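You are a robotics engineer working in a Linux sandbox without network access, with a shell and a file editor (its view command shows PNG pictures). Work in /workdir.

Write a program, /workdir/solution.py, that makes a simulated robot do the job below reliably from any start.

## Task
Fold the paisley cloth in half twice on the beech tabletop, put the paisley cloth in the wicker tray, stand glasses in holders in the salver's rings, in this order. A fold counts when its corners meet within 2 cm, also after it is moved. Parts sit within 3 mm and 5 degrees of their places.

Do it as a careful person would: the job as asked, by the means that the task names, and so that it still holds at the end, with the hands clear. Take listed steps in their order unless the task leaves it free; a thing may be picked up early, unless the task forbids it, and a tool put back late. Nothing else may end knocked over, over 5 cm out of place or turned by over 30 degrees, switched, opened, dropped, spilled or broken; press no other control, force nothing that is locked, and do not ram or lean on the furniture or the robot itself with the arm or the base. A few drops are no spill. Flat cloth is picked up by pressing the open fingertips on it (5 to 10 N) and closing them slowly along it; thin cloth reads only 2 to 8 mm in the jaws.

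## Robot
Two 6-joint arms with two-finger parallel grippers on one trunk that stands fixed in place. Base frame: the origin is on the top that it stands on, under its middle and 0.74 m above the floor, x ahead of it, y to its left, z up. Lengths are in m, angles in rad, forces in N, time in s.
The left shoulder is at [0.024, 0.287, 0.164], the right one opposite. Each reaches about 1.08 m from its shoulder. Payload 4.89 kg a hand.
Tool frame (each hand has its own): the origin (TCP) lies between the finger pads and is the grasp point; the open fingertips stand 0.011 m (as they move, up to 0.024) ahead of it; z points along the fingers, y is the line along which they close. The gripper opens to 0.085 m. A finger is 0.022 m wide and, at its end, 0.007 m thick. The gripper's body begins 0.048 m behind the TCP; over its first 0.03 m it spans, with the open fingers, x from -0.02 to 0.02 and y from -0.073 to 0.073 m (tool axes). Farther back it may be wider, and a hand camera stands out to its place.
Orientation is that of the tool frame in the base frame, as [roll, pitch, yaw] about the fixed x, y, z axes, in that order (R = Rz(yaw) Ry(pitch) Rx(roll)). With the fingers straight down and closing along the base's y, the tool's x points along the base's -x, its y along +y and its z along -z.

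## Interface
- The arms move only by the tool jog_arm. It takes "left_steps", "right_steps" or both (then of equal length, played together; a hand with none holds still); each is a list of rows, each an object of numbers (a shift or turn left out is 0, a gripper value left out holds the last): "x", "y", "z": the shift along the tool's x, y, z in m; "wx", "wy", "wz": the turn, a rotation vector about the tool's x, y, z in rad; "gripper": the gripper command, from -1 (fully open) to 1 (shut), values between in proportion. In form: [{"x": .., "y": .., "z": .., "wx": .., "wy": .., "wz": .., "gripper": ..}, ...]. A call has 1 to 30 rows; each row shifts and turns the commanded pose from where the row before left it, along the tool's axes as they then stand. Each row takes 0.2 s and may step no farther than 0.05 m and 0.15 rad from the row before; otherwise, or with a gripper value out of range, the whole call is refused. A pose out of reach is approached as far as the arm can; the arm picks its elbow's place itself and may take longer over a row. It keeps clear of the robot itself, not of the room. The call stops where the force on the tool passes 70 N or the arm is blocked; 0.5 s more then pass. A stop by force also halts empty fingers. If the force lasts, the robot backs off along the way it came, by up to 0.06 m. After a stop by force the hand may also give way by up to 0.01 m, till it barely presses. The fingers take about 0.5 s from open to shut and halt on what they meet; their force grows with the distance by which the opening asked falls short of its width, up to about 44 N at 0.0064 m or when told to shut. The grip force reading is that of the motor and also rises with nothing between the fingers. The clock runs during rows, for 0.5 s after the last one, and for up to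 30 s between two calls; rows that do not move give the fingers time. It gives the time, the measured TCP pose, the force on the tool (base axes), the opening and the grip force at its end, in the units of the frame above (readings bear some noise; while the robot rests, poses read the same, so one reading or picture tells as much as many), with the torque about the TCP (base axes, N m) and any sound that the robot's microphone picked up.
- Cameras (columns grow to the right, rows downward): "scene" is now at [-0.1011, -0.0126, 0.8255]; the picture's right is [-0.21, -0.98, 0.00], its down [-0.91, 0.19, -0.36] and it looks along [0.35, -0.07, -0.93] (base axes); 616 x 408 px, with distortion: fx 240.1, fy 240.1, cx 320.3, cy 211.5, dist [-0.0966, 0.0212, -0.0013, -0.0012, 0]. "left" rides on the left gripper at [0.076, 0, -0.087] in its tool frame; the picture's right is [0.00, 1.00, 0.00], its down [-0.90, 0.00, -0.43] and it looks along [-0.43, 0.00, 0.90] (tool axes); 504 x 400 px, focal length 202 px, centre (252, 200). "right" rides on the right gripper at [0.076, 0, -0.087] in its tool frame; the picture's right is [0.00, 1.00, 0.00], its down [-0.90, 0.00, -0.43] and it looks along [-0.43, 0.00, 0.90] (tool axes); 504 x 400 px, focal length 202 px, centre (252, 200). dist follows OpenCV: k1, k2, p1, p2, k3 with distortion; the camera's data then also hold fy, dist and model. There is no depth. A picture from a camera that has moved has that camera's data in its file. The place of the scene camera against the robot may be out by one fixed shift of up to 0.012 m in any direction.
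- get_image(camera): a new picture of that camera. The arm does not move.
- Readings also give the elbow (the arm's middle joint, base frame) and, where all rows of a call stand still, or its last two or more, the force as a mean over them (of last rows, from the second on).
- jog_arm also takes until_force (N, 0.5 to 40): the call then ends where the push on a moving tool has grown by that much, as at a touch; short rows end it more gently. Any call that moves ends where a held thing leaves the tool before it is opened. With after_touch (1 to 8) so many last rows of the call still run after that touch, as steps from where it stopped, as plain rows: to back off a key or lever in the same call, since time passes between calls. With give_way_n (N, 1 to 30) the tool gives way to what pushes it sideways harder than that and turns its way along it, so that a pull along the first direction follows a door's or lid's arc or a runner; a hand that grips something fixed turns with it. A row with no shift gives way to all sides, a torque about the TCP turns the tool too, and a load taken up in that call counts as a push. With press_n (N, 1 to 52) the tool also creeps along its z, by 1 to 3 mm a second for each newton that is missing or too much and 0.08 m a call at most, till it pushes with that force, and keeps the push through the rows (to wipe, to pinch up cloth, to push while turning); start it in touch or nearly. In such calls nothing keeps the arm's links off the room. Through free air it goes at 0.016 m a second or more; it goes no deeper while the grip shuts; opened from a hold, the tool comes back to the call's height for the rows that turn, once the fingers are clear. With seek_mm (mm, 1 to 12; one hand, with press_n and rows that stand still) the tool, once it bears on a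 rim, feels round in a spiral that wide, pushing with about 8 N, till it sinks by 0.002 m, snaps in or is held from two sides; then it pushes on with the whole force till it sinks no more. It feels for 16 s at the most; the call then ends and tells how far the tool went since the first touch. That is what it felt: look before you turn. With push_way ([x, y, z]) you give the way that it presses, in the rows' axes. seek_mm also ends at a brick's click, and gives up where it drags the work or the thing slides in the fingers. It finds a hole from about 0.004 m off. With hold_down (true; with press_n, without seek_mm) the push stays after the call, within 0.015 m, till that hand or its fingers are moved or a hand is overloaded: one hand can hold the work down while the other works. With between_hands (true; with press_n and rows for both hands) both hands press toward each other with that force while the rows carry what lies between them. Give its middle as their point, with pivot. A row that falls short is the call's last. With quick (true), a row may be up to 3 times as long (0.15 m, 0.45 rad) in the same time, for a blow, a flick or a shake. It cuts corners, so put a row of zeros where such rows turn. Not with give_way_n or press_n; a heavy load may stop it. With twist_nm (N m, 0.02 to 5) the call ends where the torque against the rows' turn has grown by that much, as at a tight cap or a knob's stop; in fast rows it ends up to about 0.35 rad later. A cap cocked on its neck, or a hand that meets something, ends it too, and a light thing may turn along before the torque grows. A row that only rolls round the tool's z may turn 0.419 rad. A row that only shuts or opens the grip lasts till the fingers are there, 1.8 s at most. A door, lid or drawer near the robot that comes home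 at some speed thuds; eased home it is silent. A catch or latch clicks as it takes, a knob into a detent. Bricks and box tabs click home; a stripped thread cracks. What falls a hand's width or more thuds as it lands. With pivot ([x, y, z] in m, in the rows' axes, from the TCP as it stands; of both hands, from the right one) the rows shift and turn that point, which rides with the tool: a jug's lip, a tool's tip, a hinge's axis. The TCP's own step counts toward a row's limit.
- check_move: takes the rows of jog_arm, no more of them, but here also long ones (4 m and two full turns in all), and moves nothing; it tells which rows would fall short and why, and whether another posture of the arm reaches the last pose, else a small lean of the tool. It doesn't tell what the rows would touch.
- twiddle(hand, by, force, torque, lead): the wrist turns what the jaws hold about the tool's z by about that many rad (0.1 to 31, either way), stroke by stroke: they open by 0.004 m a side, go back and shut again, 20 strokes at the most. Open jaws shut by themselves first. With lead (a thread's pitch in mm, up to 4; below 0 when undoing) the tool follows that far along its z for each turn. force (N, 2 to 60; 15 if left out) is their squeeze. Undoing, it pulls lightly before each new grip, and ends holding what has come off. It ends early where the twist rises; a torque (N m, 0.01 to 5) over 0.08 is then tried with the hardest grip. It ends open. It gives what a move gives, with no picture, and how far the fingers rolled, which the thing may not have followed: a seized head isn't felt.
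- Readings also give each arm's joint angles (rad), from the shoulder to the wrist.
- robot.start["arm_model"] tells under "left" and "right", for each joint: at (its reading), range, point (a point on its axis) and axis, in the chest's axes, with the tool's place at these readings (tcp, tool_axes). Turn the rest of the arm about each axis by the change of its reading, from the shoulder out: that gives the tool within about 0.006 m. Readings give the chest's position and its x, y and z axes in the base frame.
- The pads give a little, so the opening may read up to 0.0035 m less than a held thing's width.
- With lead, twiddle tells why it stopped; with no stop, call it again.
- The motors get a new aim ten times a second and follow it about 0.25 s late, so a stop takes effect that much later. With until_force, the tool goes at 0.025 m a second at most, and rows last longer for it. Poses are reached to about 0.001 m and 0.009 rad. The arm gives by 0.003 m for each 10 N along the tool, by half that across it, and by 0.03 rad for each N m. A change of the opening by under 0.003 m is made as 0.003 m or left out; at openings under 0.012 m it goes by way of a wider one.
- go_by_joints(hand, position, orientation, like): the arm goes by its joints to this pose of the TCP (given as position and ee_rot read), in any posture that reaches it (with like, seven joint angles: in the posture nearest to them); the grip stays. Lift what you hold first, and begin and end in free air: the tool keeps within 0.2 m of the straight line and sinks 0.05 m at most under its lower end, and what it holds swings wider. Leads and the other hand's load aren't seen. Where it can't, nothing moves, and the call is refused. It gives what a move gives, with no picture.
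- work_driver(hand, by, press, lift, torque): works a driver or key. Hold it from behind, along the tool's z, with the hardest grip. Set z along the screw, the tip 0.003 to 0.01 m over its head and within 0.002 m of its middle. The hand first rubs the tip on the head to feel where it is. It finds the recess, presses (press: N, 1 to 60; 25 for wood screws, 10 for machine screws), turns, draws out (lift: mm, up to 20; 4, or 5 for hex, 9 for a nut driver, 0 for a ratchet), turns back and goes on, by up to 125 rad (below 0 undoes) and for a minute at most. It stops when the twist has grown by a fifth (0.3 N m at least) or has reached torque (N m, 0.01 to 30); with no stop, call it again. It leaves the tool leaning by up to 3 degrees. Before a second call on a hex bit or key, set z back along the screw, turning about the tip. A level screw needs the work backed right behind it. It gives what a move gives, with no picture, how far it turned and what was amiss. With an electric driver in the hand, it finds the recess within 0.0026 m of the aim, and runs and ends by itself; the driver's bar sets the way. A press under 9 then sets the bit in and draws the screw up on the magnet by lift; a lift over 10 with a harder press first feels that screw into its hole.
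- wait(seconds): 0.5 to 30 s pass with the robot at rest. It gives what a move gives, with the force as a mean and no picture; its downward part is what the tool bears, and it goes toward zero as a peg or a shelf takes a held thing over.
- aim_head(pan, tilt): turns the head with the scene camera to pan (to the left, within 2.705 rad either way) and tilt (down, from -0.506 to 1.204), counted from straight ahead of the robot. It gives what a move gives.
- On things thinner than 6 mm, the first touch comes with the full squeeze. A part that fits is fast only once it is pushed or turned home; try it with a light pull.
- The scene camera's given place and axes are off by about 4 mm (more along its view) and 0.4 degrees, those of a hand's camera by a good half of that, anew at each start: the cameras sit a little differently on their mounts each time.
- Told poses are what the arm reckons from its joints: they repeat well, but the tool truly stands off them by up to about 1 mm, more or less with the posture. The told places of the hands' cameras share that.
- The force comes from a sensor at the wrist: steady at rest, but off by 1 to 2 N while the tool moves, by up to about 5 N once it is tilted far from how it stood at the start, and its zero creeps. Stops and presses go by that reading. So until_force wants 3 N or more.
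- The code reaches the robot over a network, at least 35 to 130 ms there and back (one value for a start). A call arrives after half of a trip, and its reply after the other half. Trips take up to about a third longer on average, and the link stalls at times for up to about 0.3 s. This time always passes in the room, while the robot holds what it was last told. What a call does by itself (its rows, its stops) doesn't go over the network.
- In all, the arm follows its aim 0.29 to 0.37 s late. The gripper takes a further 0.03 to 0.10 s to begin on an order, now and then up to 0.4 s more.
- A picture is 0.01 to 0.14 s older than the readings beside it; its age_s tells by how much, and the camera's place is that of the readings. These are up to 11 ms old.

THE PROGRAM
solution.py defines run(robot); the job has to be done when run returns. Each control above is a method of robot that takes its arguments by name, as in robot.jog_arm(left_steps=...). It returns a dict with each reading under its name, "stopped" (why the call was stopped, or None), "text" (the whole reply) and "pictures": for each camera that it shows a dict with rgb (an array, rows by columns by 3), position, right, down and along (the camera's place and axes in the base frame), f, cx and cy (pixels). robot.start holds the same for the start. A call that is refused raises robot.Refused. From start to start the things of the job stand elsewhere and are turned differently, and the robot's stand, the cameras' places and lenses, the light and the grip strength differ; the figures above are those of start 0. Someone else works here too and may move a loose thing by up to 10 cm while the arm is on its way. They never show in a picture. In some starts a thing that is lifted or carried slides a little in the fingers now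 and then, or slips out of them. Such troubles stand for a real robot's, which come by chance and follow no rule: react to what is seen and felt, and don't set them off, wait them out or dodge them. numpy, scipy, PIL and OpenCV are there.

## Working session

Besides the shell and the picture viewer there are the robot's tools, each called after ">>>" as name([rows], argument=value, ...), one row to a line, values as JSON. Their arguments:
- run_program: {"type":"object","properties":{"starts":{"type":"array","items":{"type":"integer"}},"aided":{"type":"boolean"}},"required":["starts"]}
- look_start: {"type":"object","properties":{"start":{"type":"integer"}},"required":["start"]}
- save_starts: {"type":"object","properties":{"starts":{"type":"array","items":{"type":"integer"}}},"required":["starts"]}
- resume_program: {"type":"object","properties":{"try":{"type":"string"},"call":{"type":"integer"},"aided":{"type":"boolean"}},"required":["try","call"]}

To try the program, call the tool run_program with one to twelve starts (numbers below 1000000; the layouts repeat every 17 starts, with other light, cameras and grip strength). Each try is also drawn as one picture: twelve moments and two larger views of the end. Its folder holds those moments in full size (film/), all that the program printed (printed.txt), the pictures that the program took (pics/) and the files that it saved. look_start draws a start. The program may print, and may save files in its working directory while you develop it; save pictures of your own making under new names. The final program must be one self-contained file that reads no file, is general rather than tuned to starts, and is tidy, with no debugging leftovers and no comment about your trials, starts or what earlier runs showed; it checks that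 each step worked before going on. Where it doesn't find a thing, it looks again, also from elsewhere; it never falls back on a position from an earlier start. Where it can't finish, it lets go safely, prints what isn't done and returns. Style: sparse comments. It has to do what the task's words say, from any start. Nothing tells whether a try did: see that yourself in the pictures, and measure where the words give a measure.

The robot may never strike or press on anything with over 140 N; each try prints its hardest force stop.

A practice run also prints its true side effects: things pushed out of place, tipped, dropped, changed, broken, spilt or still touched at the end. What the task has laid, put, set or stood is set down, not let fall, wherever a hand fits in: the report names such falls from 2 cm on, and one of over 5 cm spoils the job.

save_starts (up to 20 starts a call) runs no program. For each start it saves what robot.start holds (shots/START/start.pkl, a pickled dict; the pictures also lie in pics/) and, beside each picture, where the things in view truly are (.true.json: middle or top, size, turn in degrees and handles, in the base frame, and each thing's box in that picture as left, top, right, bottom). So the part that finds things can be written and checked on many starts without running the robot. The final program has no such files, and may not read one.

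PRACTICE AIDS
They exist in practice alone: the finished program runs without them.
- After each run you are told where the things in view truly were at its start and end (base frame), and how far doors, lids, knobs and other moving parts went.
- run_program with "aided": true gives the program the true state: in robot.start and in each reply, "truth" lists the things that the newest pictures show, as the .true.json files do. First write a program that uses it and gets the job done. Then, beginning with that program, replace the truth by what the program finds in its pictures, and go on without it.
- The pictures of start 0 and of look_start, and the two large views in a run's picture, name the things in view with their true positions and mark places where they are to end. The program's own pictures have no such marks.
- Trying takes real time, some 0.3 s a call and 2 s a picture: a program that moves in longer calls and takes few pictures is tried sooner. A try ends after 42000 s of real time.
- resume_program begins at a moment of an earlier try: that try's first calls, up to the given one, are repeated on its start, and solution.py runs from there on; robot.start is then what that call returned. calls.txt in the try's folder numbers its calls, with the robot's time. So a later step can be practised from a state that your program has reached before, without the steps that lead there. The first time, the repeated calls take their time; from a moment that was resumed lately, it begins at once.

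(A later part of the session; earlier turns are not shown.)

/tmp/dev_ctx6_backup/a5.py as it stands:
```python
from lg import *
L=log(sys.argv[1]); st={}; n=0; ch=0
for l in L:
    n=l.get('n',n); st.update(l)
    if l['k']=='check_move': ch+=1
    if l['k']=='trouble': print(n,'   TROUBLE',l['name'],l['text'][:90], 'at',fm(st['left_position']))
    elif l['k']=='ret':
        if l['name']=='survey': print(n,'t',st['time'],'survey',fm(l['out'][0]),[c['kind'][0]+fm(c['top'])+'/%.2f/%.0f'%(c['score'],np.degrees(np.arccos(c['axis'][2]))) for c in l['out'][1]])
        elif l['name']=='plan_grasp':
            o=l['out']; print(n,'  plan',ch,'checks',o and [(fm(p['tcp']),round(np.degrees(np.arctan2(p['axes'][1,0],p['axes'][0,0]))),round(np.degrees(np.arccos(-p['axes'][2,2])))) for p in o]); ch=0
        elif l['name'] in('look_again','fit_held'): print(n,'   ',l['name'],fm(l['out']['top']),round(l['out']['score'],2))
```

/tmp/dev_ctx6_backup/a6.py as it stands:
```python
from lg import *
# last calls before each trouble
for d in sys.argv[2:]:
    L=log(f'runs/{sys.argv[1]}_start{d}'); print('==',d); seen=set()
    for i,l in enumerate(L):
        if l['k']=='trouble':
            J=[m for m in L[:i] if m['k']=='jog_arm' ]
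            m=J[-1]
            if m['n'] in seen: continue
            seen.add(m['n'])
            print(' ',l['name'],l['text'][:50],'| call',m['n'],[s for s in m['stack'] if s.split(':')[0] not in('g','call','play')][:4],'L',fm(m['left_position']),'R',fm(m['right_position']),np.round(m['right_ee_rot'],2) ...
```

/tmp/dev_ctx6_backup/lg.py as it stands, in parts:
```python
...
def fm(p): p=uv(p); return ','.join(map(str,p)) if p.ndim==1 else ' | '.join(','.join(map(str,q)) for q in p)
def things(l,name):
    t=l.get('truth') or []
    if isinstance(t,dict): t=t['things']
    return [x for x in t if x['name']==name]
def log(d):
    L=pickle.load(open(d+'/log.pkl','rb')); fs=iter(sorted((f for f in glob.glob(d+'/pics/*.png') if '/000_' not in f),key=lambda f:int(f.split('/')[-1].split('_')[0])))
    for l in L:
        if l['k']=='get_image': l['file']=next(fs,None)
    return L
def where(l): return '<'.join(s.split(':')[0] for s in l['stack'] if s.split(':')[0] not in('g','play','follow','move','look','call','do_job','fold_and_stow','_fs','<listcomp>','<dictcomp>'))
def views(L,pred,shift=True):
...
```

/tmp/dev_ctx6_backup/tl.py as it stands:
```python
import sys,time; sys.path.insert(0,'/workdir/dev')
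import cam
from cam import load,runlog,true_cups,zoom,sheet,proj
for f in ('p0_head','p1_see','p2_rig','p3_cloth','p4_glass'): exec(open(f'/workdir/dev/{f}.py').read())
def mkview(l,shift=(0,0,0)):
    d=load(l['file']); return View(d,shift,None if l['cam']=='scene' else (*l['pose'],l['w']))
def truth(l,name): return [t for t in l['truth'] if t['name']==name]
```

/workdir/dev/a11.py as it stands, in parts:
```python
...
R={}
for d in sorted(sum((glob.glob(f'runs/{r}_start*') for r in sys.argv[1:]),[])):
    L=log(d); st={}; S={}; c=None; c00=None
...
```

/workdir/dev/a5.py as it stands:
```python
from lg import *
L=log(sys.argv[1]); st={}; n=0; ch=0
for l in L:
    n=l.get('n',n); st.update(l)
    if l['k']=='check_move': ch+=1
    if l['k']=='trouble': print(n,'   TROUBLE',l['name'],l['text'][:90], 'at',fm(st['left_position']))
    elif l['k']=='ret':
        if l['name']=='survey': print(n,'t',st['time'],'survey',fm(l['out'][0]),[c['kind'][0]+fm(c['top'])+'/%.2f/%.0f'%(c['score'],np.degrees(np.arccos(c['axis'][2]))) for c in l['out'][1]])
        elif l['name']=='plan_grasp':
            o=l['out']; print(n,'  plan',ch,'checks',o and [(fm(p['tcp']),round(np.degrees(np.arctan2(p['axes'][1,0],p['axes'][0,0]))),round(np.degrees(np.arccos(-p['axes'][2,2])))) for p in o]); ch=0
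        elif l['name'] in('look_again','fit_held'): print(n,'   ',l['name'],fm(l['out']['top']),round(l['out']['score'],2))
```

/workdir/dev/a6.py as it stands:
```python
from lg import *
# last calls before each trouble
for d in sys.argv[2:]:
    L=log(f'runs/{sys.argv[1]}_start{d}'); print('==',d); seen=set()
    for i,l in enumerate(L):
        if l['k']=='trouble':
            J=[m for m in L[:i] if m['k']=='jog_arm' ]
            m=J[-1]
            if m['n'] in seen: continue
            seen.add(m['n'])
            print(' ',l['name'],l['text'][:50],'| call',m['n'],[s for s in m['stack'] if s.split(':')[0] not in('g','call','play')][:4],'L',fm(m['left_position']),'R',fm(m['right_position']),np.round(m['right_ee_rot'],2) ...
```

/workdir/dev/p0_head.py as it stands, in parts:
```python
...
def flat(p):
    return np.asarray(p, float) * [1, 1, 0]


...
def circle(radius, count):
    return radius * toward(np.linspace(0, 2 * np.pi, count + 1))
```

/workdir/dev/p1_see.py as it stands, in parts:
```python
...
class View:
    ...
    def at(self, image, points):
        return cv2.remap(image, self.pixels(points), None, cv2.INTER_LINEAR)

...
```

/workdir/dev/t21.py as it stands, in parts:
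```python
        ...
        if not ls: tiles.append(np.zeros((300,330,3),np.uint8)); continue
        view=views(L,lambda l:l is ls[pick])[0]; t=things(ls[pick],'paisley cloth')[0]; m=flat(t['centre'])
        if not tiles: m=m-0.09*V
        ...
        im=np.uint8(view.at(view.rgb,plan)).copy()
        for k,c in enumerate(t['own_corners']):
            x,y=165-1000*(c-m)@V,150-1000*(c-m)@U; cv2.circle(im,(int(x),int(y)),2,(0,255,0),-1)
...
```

View /tmp/m.png

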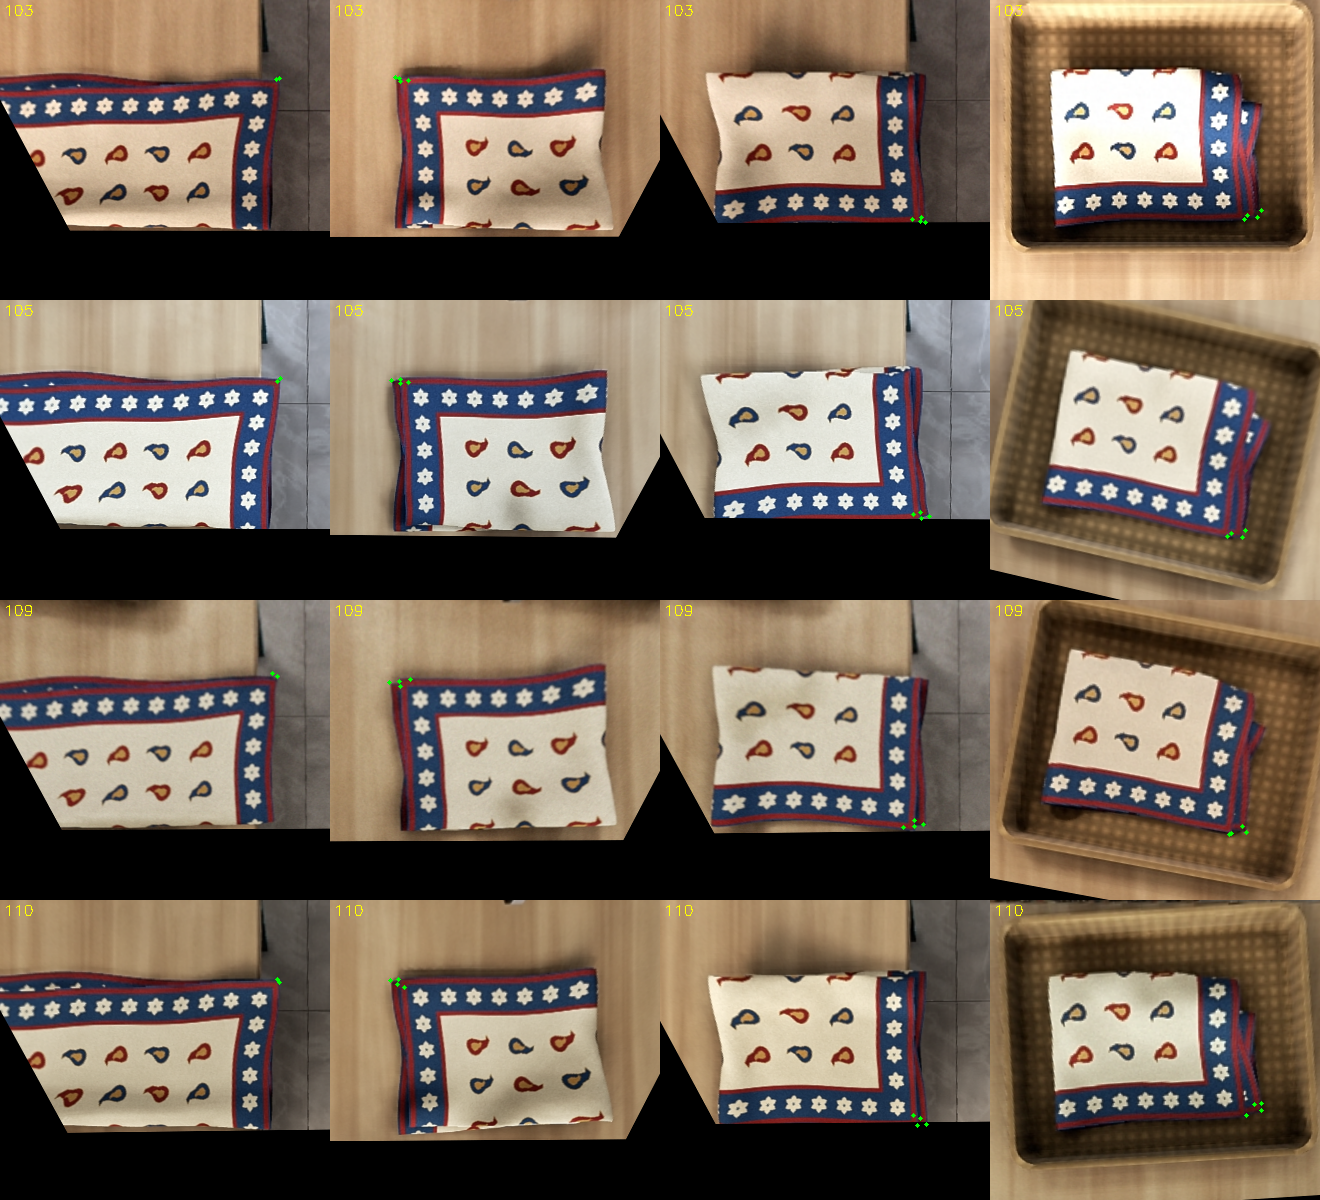

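```bash
cd /workdir/dev && sed -n '/^def lay_way/,/^def fold_and/p' /tmp/dev_ctx6_backup/p3_cloth.py | grep -v '^$' | head -40; grep -n "LAY_DOWN\|STOW" /tmp/dev_ctx6_backup/p0_head.py; ls *.py | tr '\n' ' '; ls ../runs | cut -c1-3 | uniq -c | tr '\n' ' '; cat > t44.py <<'E'
from lg import *
from tl import *
import cv2
tiles=[]
for d in sorted(sum((glob.glob(f'runs/{r}') for r in sys.argv[1:]),[])):
    L=log(d)
    ls=[l for l in L if l['k']=='get_image' and 'stow' in where(l) and l['kw']['camera']=='left' and things(l,'paisley cloth')]
    if not ls: continue
    t=things(ls[-1],'paisley cloth')[0]; m=flat(t['centre'])
    if t['centre'][2]>.03 or m@U<.5: continue
    view=views(L,lambda l:l is ls[-1])[0]
    a,b=np.meshgrid(np.arange(130,-130,-1)*.001,np.arange(110,-110,-1)*.001)
    plan=m+a[...,None]*V+b[...,None]*U+0.009*Z
    im=np.uint8(view.at(view.rgb,plan)).copy()
    for k,c in enumerate(t['own_corners']):
        x,y=130-1000*(c-m)@V,110-1000*(c-m)@U; cv2.circle(im,(int(x),int(y)),2,(0,255,0),-1)
    cv2.putText(im,d[5:],(3,15),0,.5,(255,255,0)); tiles.append(im)
tiles+=[0*tiles[0]]*(-len(tiles)%6)
cv2.imwrite('/tmp/m.png',np.vstack([np.hstack(tiles[k:k+6]) for k in range(0,len(tiles),6)])[...,::-1])
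E
python t44.py '019*' '020*' '021*'
```

```text
def lay_way(rig, tray, along):
    """Poses that trail the hanging packet into the tray over its left rim, leaning toward the arm's base where they must."""
    a, b = level_axes(tray, along)
    way = []
    for ahead, height, tilt in LAY_DOWN:
        tip = tray[:3] + (STOW_INSET - CLOTH[0] / 4 - 0.012) * a + ahead * b + height * Z
        out = unit(flat(tip) - rig.base['right'])
        for lean in np.arange(0, 0.5, 0.08):
            pose = by_tip(tip, turn(np.cross(out, Z), lean) @ turn(a, np.radians(tilt)) @ down(heading(-a)))
            if rig.reaches({'right': way + [pose.moved(0.012 * out)]}):
                break
        way.append(pose)
    return way
def stow(rig, table, corner, tray):
    """Turns the packet's open end over the edge, clamps it there and lays it in the tray while the left hand watches."""
    u, v = table.u, table.v
    half = np.array(CLOTH) / 4
    middle = corner - half @ [u, v]
    goal = table.point(middle @ u - 0.02, OVERHANG - 0.012 - half[1])
    drag(rig, {'right': (middle, down(heading(-v)), 0.05)}, middle, goal, -np.pi)
    pose, _ = clamp_overhang(rig, table, goal + half @ [u, -v], CLOTH[0] / 2 - STOW_INSET)
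    for _ in range(2):
        seen = THE_TRAY.near([rig.look_down('left', tray[:3] + 0.24 * v, 0.38, heading(-u), 0.06)], tray)
        if seen is not None:
            tray = seen
            break
        tray = locate(rig, 'left', THE_TRAY, tray, avoid=[goal])
    else:
        rig.park('left')
    rig.move('right', by_tip(pose.tip + 0.06 * Z, clamp_axes(table, np.radians(58))),
             by_tip(pose.tip + 0.24 * Z + 0.08 * v, clamp_axes(table, np.radians(50))), step=0.03)
    for _ in range(3):
        way = lay_way(rig, tray, u)
        rig.move('right', way[0], way[0], step=0.03)
        seen = THE_TRAY.near([rig.look('left')], tray)
        if seen is None or apart(seen[:3], tray[:3]) < 0.01:
            break
        tray = seen
    rig.move('right', *way[1:], step=0.02)
    pose, (a, b) = rig.pose('right'), level_axes(tray, u)
39:STOW_INSET = 0.06
40:LAY_DOWN = [(0.12, 0.245, 50), (0.12, 0.2, 50), (0.05, 0.135, 45), (-0.02, 0.07, 36), (-0.07, 0.02, 28)]
a1.py a10.py a11.py a2.py a3.py a4.py a5.py a6.py a7.py a8.py a9.py cam.py crop.py e.py ed.py full.py g0.py g1.py g2.py lg.py lib0.py mont.py only_glass.py p0_head.py p1_see.py p2_rig.py p3_cloth.py p4_glass.py p5_run.py r0.py r1.py summ.py t1.py t10.py t11.py t12.py t13.py t14.py t15.py t16.py t17.py t18.py t19.py t2.py t20.py t21.py t22.py t23.py t24.py t25.py t26.py t27.py t28.py t29.py t3.py t30.py t31.py t32.py t33.py t4.py t40.py t41.py t42.py t43.py t5.py t6.py t7.py t8.py t9.py tl.py wrap.py x1.py x2.py x3.py x4.py       1 002       1 003       1 004       4 005       2 006       2 007       6 008       8 009       6 010       2 011       9 012       2 013       8 014      12 015      12 016       1 017       1 018      12 019      12 020      12 021 
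```

View /tmp/m.png

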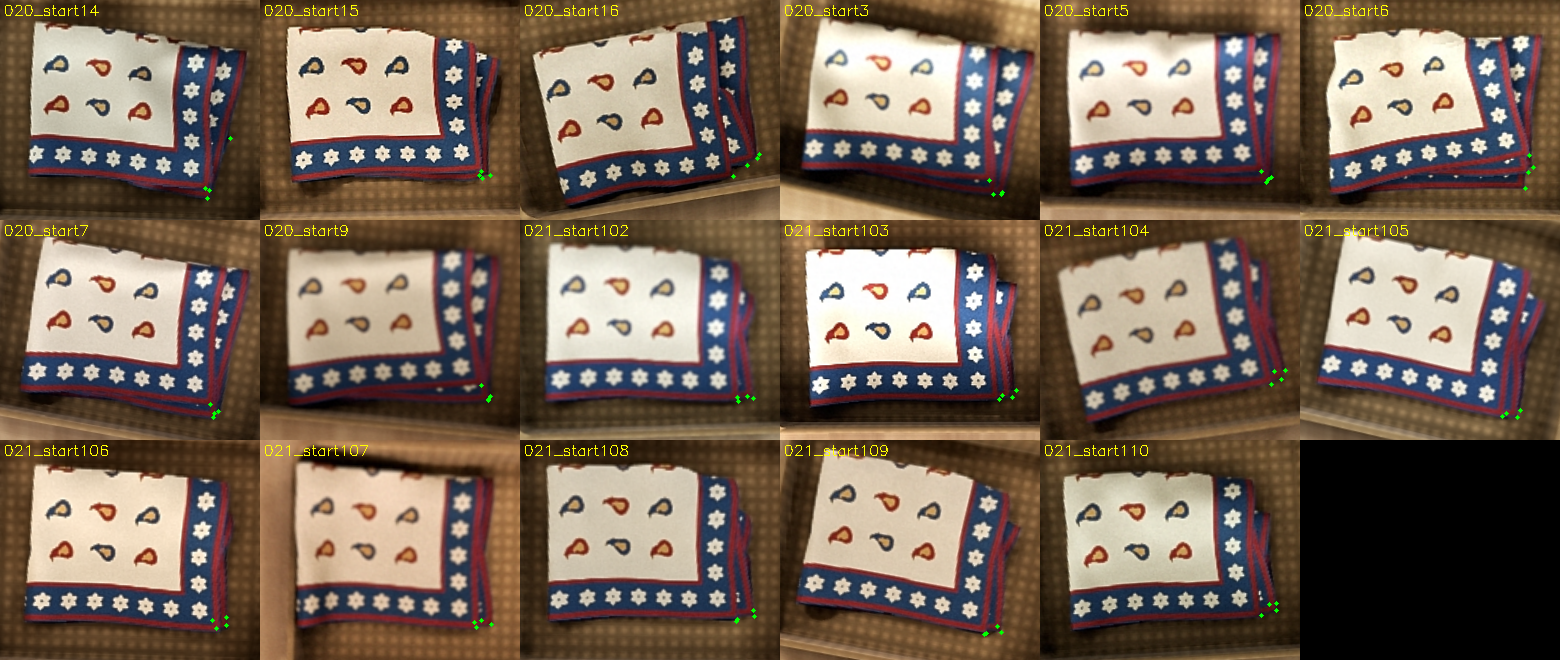

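```bash
cd /workdir/dev && python a5.py runs/021_start109 2>&1 | cut -c1-250 | tail -42; python a6.py 021 109 | cut -c1-330
```

```text
289     fit_held -124,-337,65 0.83
298 t 483.2 survey -48,-338,0 ['g-48,-119,84/1.13/0', 'g27,-120,85/1.08/0', 'g-124,-119,83/1.07/0', 'h4,-179,49/0.93/0', 'h-122,-336,45/0.87/0', 'h-122,-199,52/0.87/0']
301   plan 9 checks [('4,-177,45', 130, 12), ('-48,-336,41', 130, 12)]
307     look_again 4,-178,47 0.93
309     look_again 4,-178,47 0.93
313     fit_held -47,-339,67 1.12
322 t 524.5 survey -48,-339,0 ['g-48,-119,85/1.16/0', 'g27,-120,85/1.13/1', 'g-124,-119,83/1.08/0', 'h-48,-338,45/0.94/0', 'h-122,-199,52/0.88/0', 'h-122,-337,44/0.84/0']
325   plan 6 checks [('-121,-200,47', 0, 12), ('29,-340,41', 5, 12)]
331     look_again -123,-199,48 0.88
333     look_again -123,-199,47 0.88
337     fit_held 27,-337,70 0.43
346 t 568.8 survey -47,-338,0 ['g-48,-119,84/1.14/0', 'g27,-119,84/1.11/1', 'g-124,-118,82/1.08/0', 'h27,-338,44/0.94/0', 'h-48,-338,45/0.92/0', 'h-122,-336,45/0.92/0']
349   plan 6 checks [('30,-119,79', 39, 21), ('-119,-336,85', 40, 22)]
355     look_again -122,-337,43 0.92
358     look_again 27,-119,84 1.11
360     look_again 27,-119,84 1.11
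369    TROUBLE transfer DROPPED ON PURPOSE at 29,-119,183
379 t 613.0 survey -47,-338,0 ['g-48,-119,84/1.15/0', 'g4,-137,84/1.11/1', 'g-124,-118,82/1.06/0', 'h27,-337,44/0.94/0', 'h-48,-339,44/0.91/0', 'h-123,-336,45/0.86/0']
382   plan 10 checks [('7,-138,79', 41, 21), ('-120,-337,85', 40, 22)]
388     look_again -122,-337,43 0.86
391     look_again 4,-137,84 1.11
393     look_again 3,-137,84 1.11
397     fit_held -122,-334,137 0.94
406 t 653.4 survey -48,-338,0 ['g-49,-119,84/1.15/1', 'g-122,-335,90/1.13/0', 'g-124,-118,81/1.11/1', 'h27,-338,44/0.90/0', 'h-48,-338,43/0.87/0']
409   plan 9 checks [('-49,-120,79', -81, 13), ('-49,-340,85', -80, 12)]
413     look_again -48,-339,42 0.87
416     look_again -48,-119,84 1.15
418     look_again -48,-120,84 1.15
419    TROUBLE transfer an arm fell short of its goal at -48,-121,125
429 t 695.1 survey -47,-337,0 ['g-122,-334,90/1.18/0', 'g-48,-119,84/1.17/0', 'g-124,-118,83/1.07/0', 'h26,-337,45/0.98/0', 'h-48,-338,45/0.90/0']
432   plan 6 checks [('-47,-120,79', 0, 12), ('-47,-339,85', 0, 12)]
435     look_again -48,-338,43 0.9
438     look_again -48,-119,84 1.17
440     look_again -48,-119,84 1.17
444     fit_held -48,-335,137 1.1
459 t 745.4 survey -47,-339,0 ['g-49,-337,90/1.31/0', 'g-122,-335,90/1.15/0', 'g-124,-118,82/1.11/0', 'h26,-337,45/0.98/0']
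462   plan 8 checks [('-123,-120,77', 0, 12), ('28,-338,85', 0, 12)]
465     look_again 28,-338,43 0.98
468     look_again -123,-118,83 1.11
470     look_again -123,-118,83 1.11
474     fit_held 29,-336,140 1.08
489 t 795.3 survey -47,-339,0 ['g28,-338,90/1.31/0', 'g-49,-338,90/1.31/0', 'g-123,-335,90/1.12/0']
== 109
  look_again the holder is no longer where it was | call 232 ['follow:668', 'move:681', 'move2:1609', 'take:1416'] L 28,-202,87 R -611,-288,301 [3.14 0.   0.65] jR [-2.882, -0.379, 0.0, 1.99, 1.611, 1.571, -0.389] F [-1.0, -0.2, -0.9] [0.4, 0.1, 0.7]
  transfer the fingers met something on their way down | call 259 ['follow:668', 'move:681', 'move2:1609', 'take:1419'] L 2,-181,55 R -611,-288,301 [3.14 0.   0.65] jR [-2.882, -0.379, 0.0, 1.99, 1.611, 1.571, -0.389] F [0.0, -0.1, 0.2] [0.5, 0.1, 0.4]
  transfer DROPPED ON PURPOSE | call 369 ['grip:684', 'move2:1607', 'transfer:1480', 'persist:1527'] L 29,-119,183 R -611,-288,301 [3.14 0.   0.65] jR [-2.882, -0.379, 0.0, 1.99, 1.611, 1.571, -0.389] F [-2.8, 1.0, -1.5] [0.7, 0.1, 0.5]
  transfer an arm fell short of its goal | call 419 ['follow:668', 'move:681', 'move2:1609', 'take:1419'] L -48,-121,125 R -611,-288,301 [3.14 0.   0.65] jR [-2.882, -0.379, 0.0, 1.99, 1.611, 1.571, -0.389] F [-0.4, 0.3, -0.1] [0.5, 0.4, 0.6]
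```

```bash
cd /workdir/dev && python a5.py runs/021_start109 2>&1 | cut -c1-250 | head -24; python - <<'E'
from lg import *
L=log('runs/021_start109')
for l in L:
    if l.get('n',0) in (255,257,259,415,417,419,420,421) and l['k']=='jog_arm': print(l['n'],l['time'],fm(l['left_position']),np.round(l['left_ee_rot'],2),l['left_joint angles'],l['left_force'],l['stopped'],l['left_grip_width'])
    if l.get('n',0) in (256,258,260,262,418) and things(l,'silver glass holder'): print(l['n'],[(fm(t['centre']),t['yaw'],t['tilt']) for t in things(l,'silver glass holder')],l.get('file'))
E
grep -n "^419\|^ *419" ../runs/021_start109/calls.txt | cut -c1-400; head -c 600 ../runs/021_start109/calls.txt
```

```text
102 t 100.2 survey -49,-338,0 ['g27,-119,84/1.09/0', 'g-49,-119,84/1.05/0', 'g-124,-118,82/1.04/0', 'h-49,-199,46/0.93/0', 'h26,-199,47/0.83/0', 'h-122,-199,51/0.83/0']
215 t 344.4 survey -49,-338,0 ['g27,-119,84/1.12/1', 'g-48,-119,84/1.11/0', 'g-124,-118,82/1.09/0', 'h-49,-199,46/0.91/0', 'h26,-199,48/0.89/0', 'h-122,-199,51/0.88/0']
218   plan 93 checks [('28,-202,43', 0, 22), ('-121,-338,41', 35, 22)]
231     look_again 27,-199,47 0.89
233    TROUBLE look_again the holder is no longer where it was at 28,-202,87
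233    TROUBLE transfer the holder is no longer where it was at 28,-202,87
243 t 381.5 survey -49,-338,0 ['g27,-119,84/1.12/1', 'g-48,-119,84/1.10/0', 'g-124,-118,83/1.09/0', 'h4,-179,48/0.97/0', 'h-49,-199,48/0.91/0', 'h-122,-199,50/0.84/0']
246   plan 13 checks [('2,-181,43', -85, 22), ('-121,-338,41', 45, 22)]
256     look_again 4,-179,46 0.97
258     look_again 5,-179,46 0.97
259    TROUBLE transfer the fingers met something on their way down at 2,-181,55
269 t 427.0 survey -49,-339,0 ['g-48,-119,84/1.11/0', 'g27,-119,84/1.09/1', 'g-124,-118,83/1.06/0', 'h4,-178,47/0.98/0', 'h-49,-199,46/0.93/0', 'h-122,-199,51/0.86/0']
272   plan 9 checks [('-51,-201,41', -90, 22), ('-121,-338,41', 40, 22)]
282     look_again -49,-199,46 0.93
284     look_again -49,-200,46 0.93
289     fit_held -124,-337,65 0.83
298 t 483.2 survey -48,-338,0 ['g-48,-119,84/1.13/0', 'g27,-120,85/1.08/0', 'g-124,-119,83/1.07/0', 'h4,-179,49/0.93/0', 'h-122,-336,45/0.87/0', 'h-122,-199,52/0.87/0']
301   plan 9 checks [('4,-177,45', 130, 12), ('-48,-336,41', 130, 12)]
307     look_again 4,-178,47 0.93
309     look_again 4,-178,47 0.93
313     fit_held -47,-339,67 1.12
322 t 524.5 survey -48,-339,0 ['g-48,-119,85/1.16/0', 'g27,-120,85/1.13/1', 'g-124,-119,83/1.08/0', 'h-48,-338,45/0.94/0', 'h-122,-199,52/0.88/0', 'h-122,-337,44/0.84/0']
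325   plan 6 checks [('-121,-200,47', 0, 12), ('29,-340,41', 5, 12)]
331     look_again -123,-199,48 0.88
255 406.6 2,-181,133 [-3.14  0.39 -1.48] [1.241, 0.428, 0.0, 1.555, 1.606, 1.665, 2.922] [0.2, 0.2, 0.3] None 0.0645
256 [('-125,-213,29', 45.0, 0), ('-50,-213,29', 45.0, 0), ('2,-192,29', 44.0, 0)] runs/021_start109/pics/290_left.png
257 408.5 3,-180,86 [-3.14  0.38 -1.49] [1.239, 0.471, 0.0, 1.623, 1.726, 1.663, 2.909] [0.1, -0.4, 0.1] None 0.0645
258 [('-125,-213,29', 45.0, 0), ('-50,-213,29', 45.0, 0), ('2,-192,29', 44.0, 0)] runs/021_start109/pics/292_left.png
259 411.6 2,-181,55 [ 3.13  0.39 -1.48] [1.236, 0.517, 0.0, 1.642, 1.778, 1.655, 2.913] [0.0, -0.1, 0.2] stopped in row 6 (left hand): the force on the tool changed by as much as was asked; the commanded pose now lies on the row's line, as far along as the tool got 0.0645
260 [('-125,-213,29', 45.0, 0), ('-50,-213,29', 45.0, 0), ('2,-192,29', 44.0, 0)] None
262 [('-125,-213,29', 45.0, 0), ('-50,-213,29', 45.0, 0), ('2,-192,29', 44.0, 0)] None
415 675.0 -48,-121,169 [ 3.14  0.22 -1.43] [1.344, 0.276, 0.0, 1.676, 1.73, 1.588, 3.06] [-0.4, -0.5, -0.3] None 0.0645
417 677.7 -49,-120,125 [ 3.14  0.22 -1.43] [1.344, 0.318, 0.0, 1.744, 1.841, 1.585, 3.058] [-0.4, 0.3, -0.1] None 0.0645
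418 [('28,-351,25', 50.0, 0), ('-114,-330,25', 175.0, 0), ('-49,-352,25', 44.0, 0)] runs/021_start109/pics/462_left.png
419 680.4 -48,-121,125 [ 3.14  0.22 -1.43] [1.342, 0.319, 0.0, 1.742, 1.841, 1.585, 3.056] [-0.4, 0.3, -0.1] None 0.0645
420 682.0 -48,-121,125 [ 3.14  0.22 -1.43] [1.342, 0.319, 0.0, 1.744, 1.841, 1.585, 3.056] [-0.2, 0.4, -0.1] None 0.0812
421 683.0 -48,-121,151 [ 3.14  0.22 -1.43] [1.342, 0.29, 0.0, 1.707, 1.778, 1.585, 3.056] [-0.2, 0.0, -0.7] None 0.0812
419:419 680.4 s jog_arm
1 7.0 s jog_arm
2 9.3 s jog_arm
3 9.5 s get_image
4 11.6 s check_move
5 18.4 s jog_arm
6 20.1 s jog_arm
7 20.3 s get_image
8 20.4 s check_move
9 23.8 s jog_arm
10 23.9 s get_image
11 26.0 s check_move
12 29.0 s jog_arm
13 29.1 s get_image
14 29.3 s check_move
15 33.1 s jog_arm
16 33.2 s get_image
17 33.4 s check_move
18 39.6 s jog_arm
19 39.7 s get_image
20 40.8 s get_image
21 41.9 s check_move
22 47.3 s jog_arm
23 47.4 s get_image
24 47.6 s check_move
25 51.0 s jog_arm
26 51.1 s get_image
27 52.6 s check_move
28 52.7 s check_move
29 52.9 s check_move
30 53.0 s check_move
31 53.1 s check_move
```

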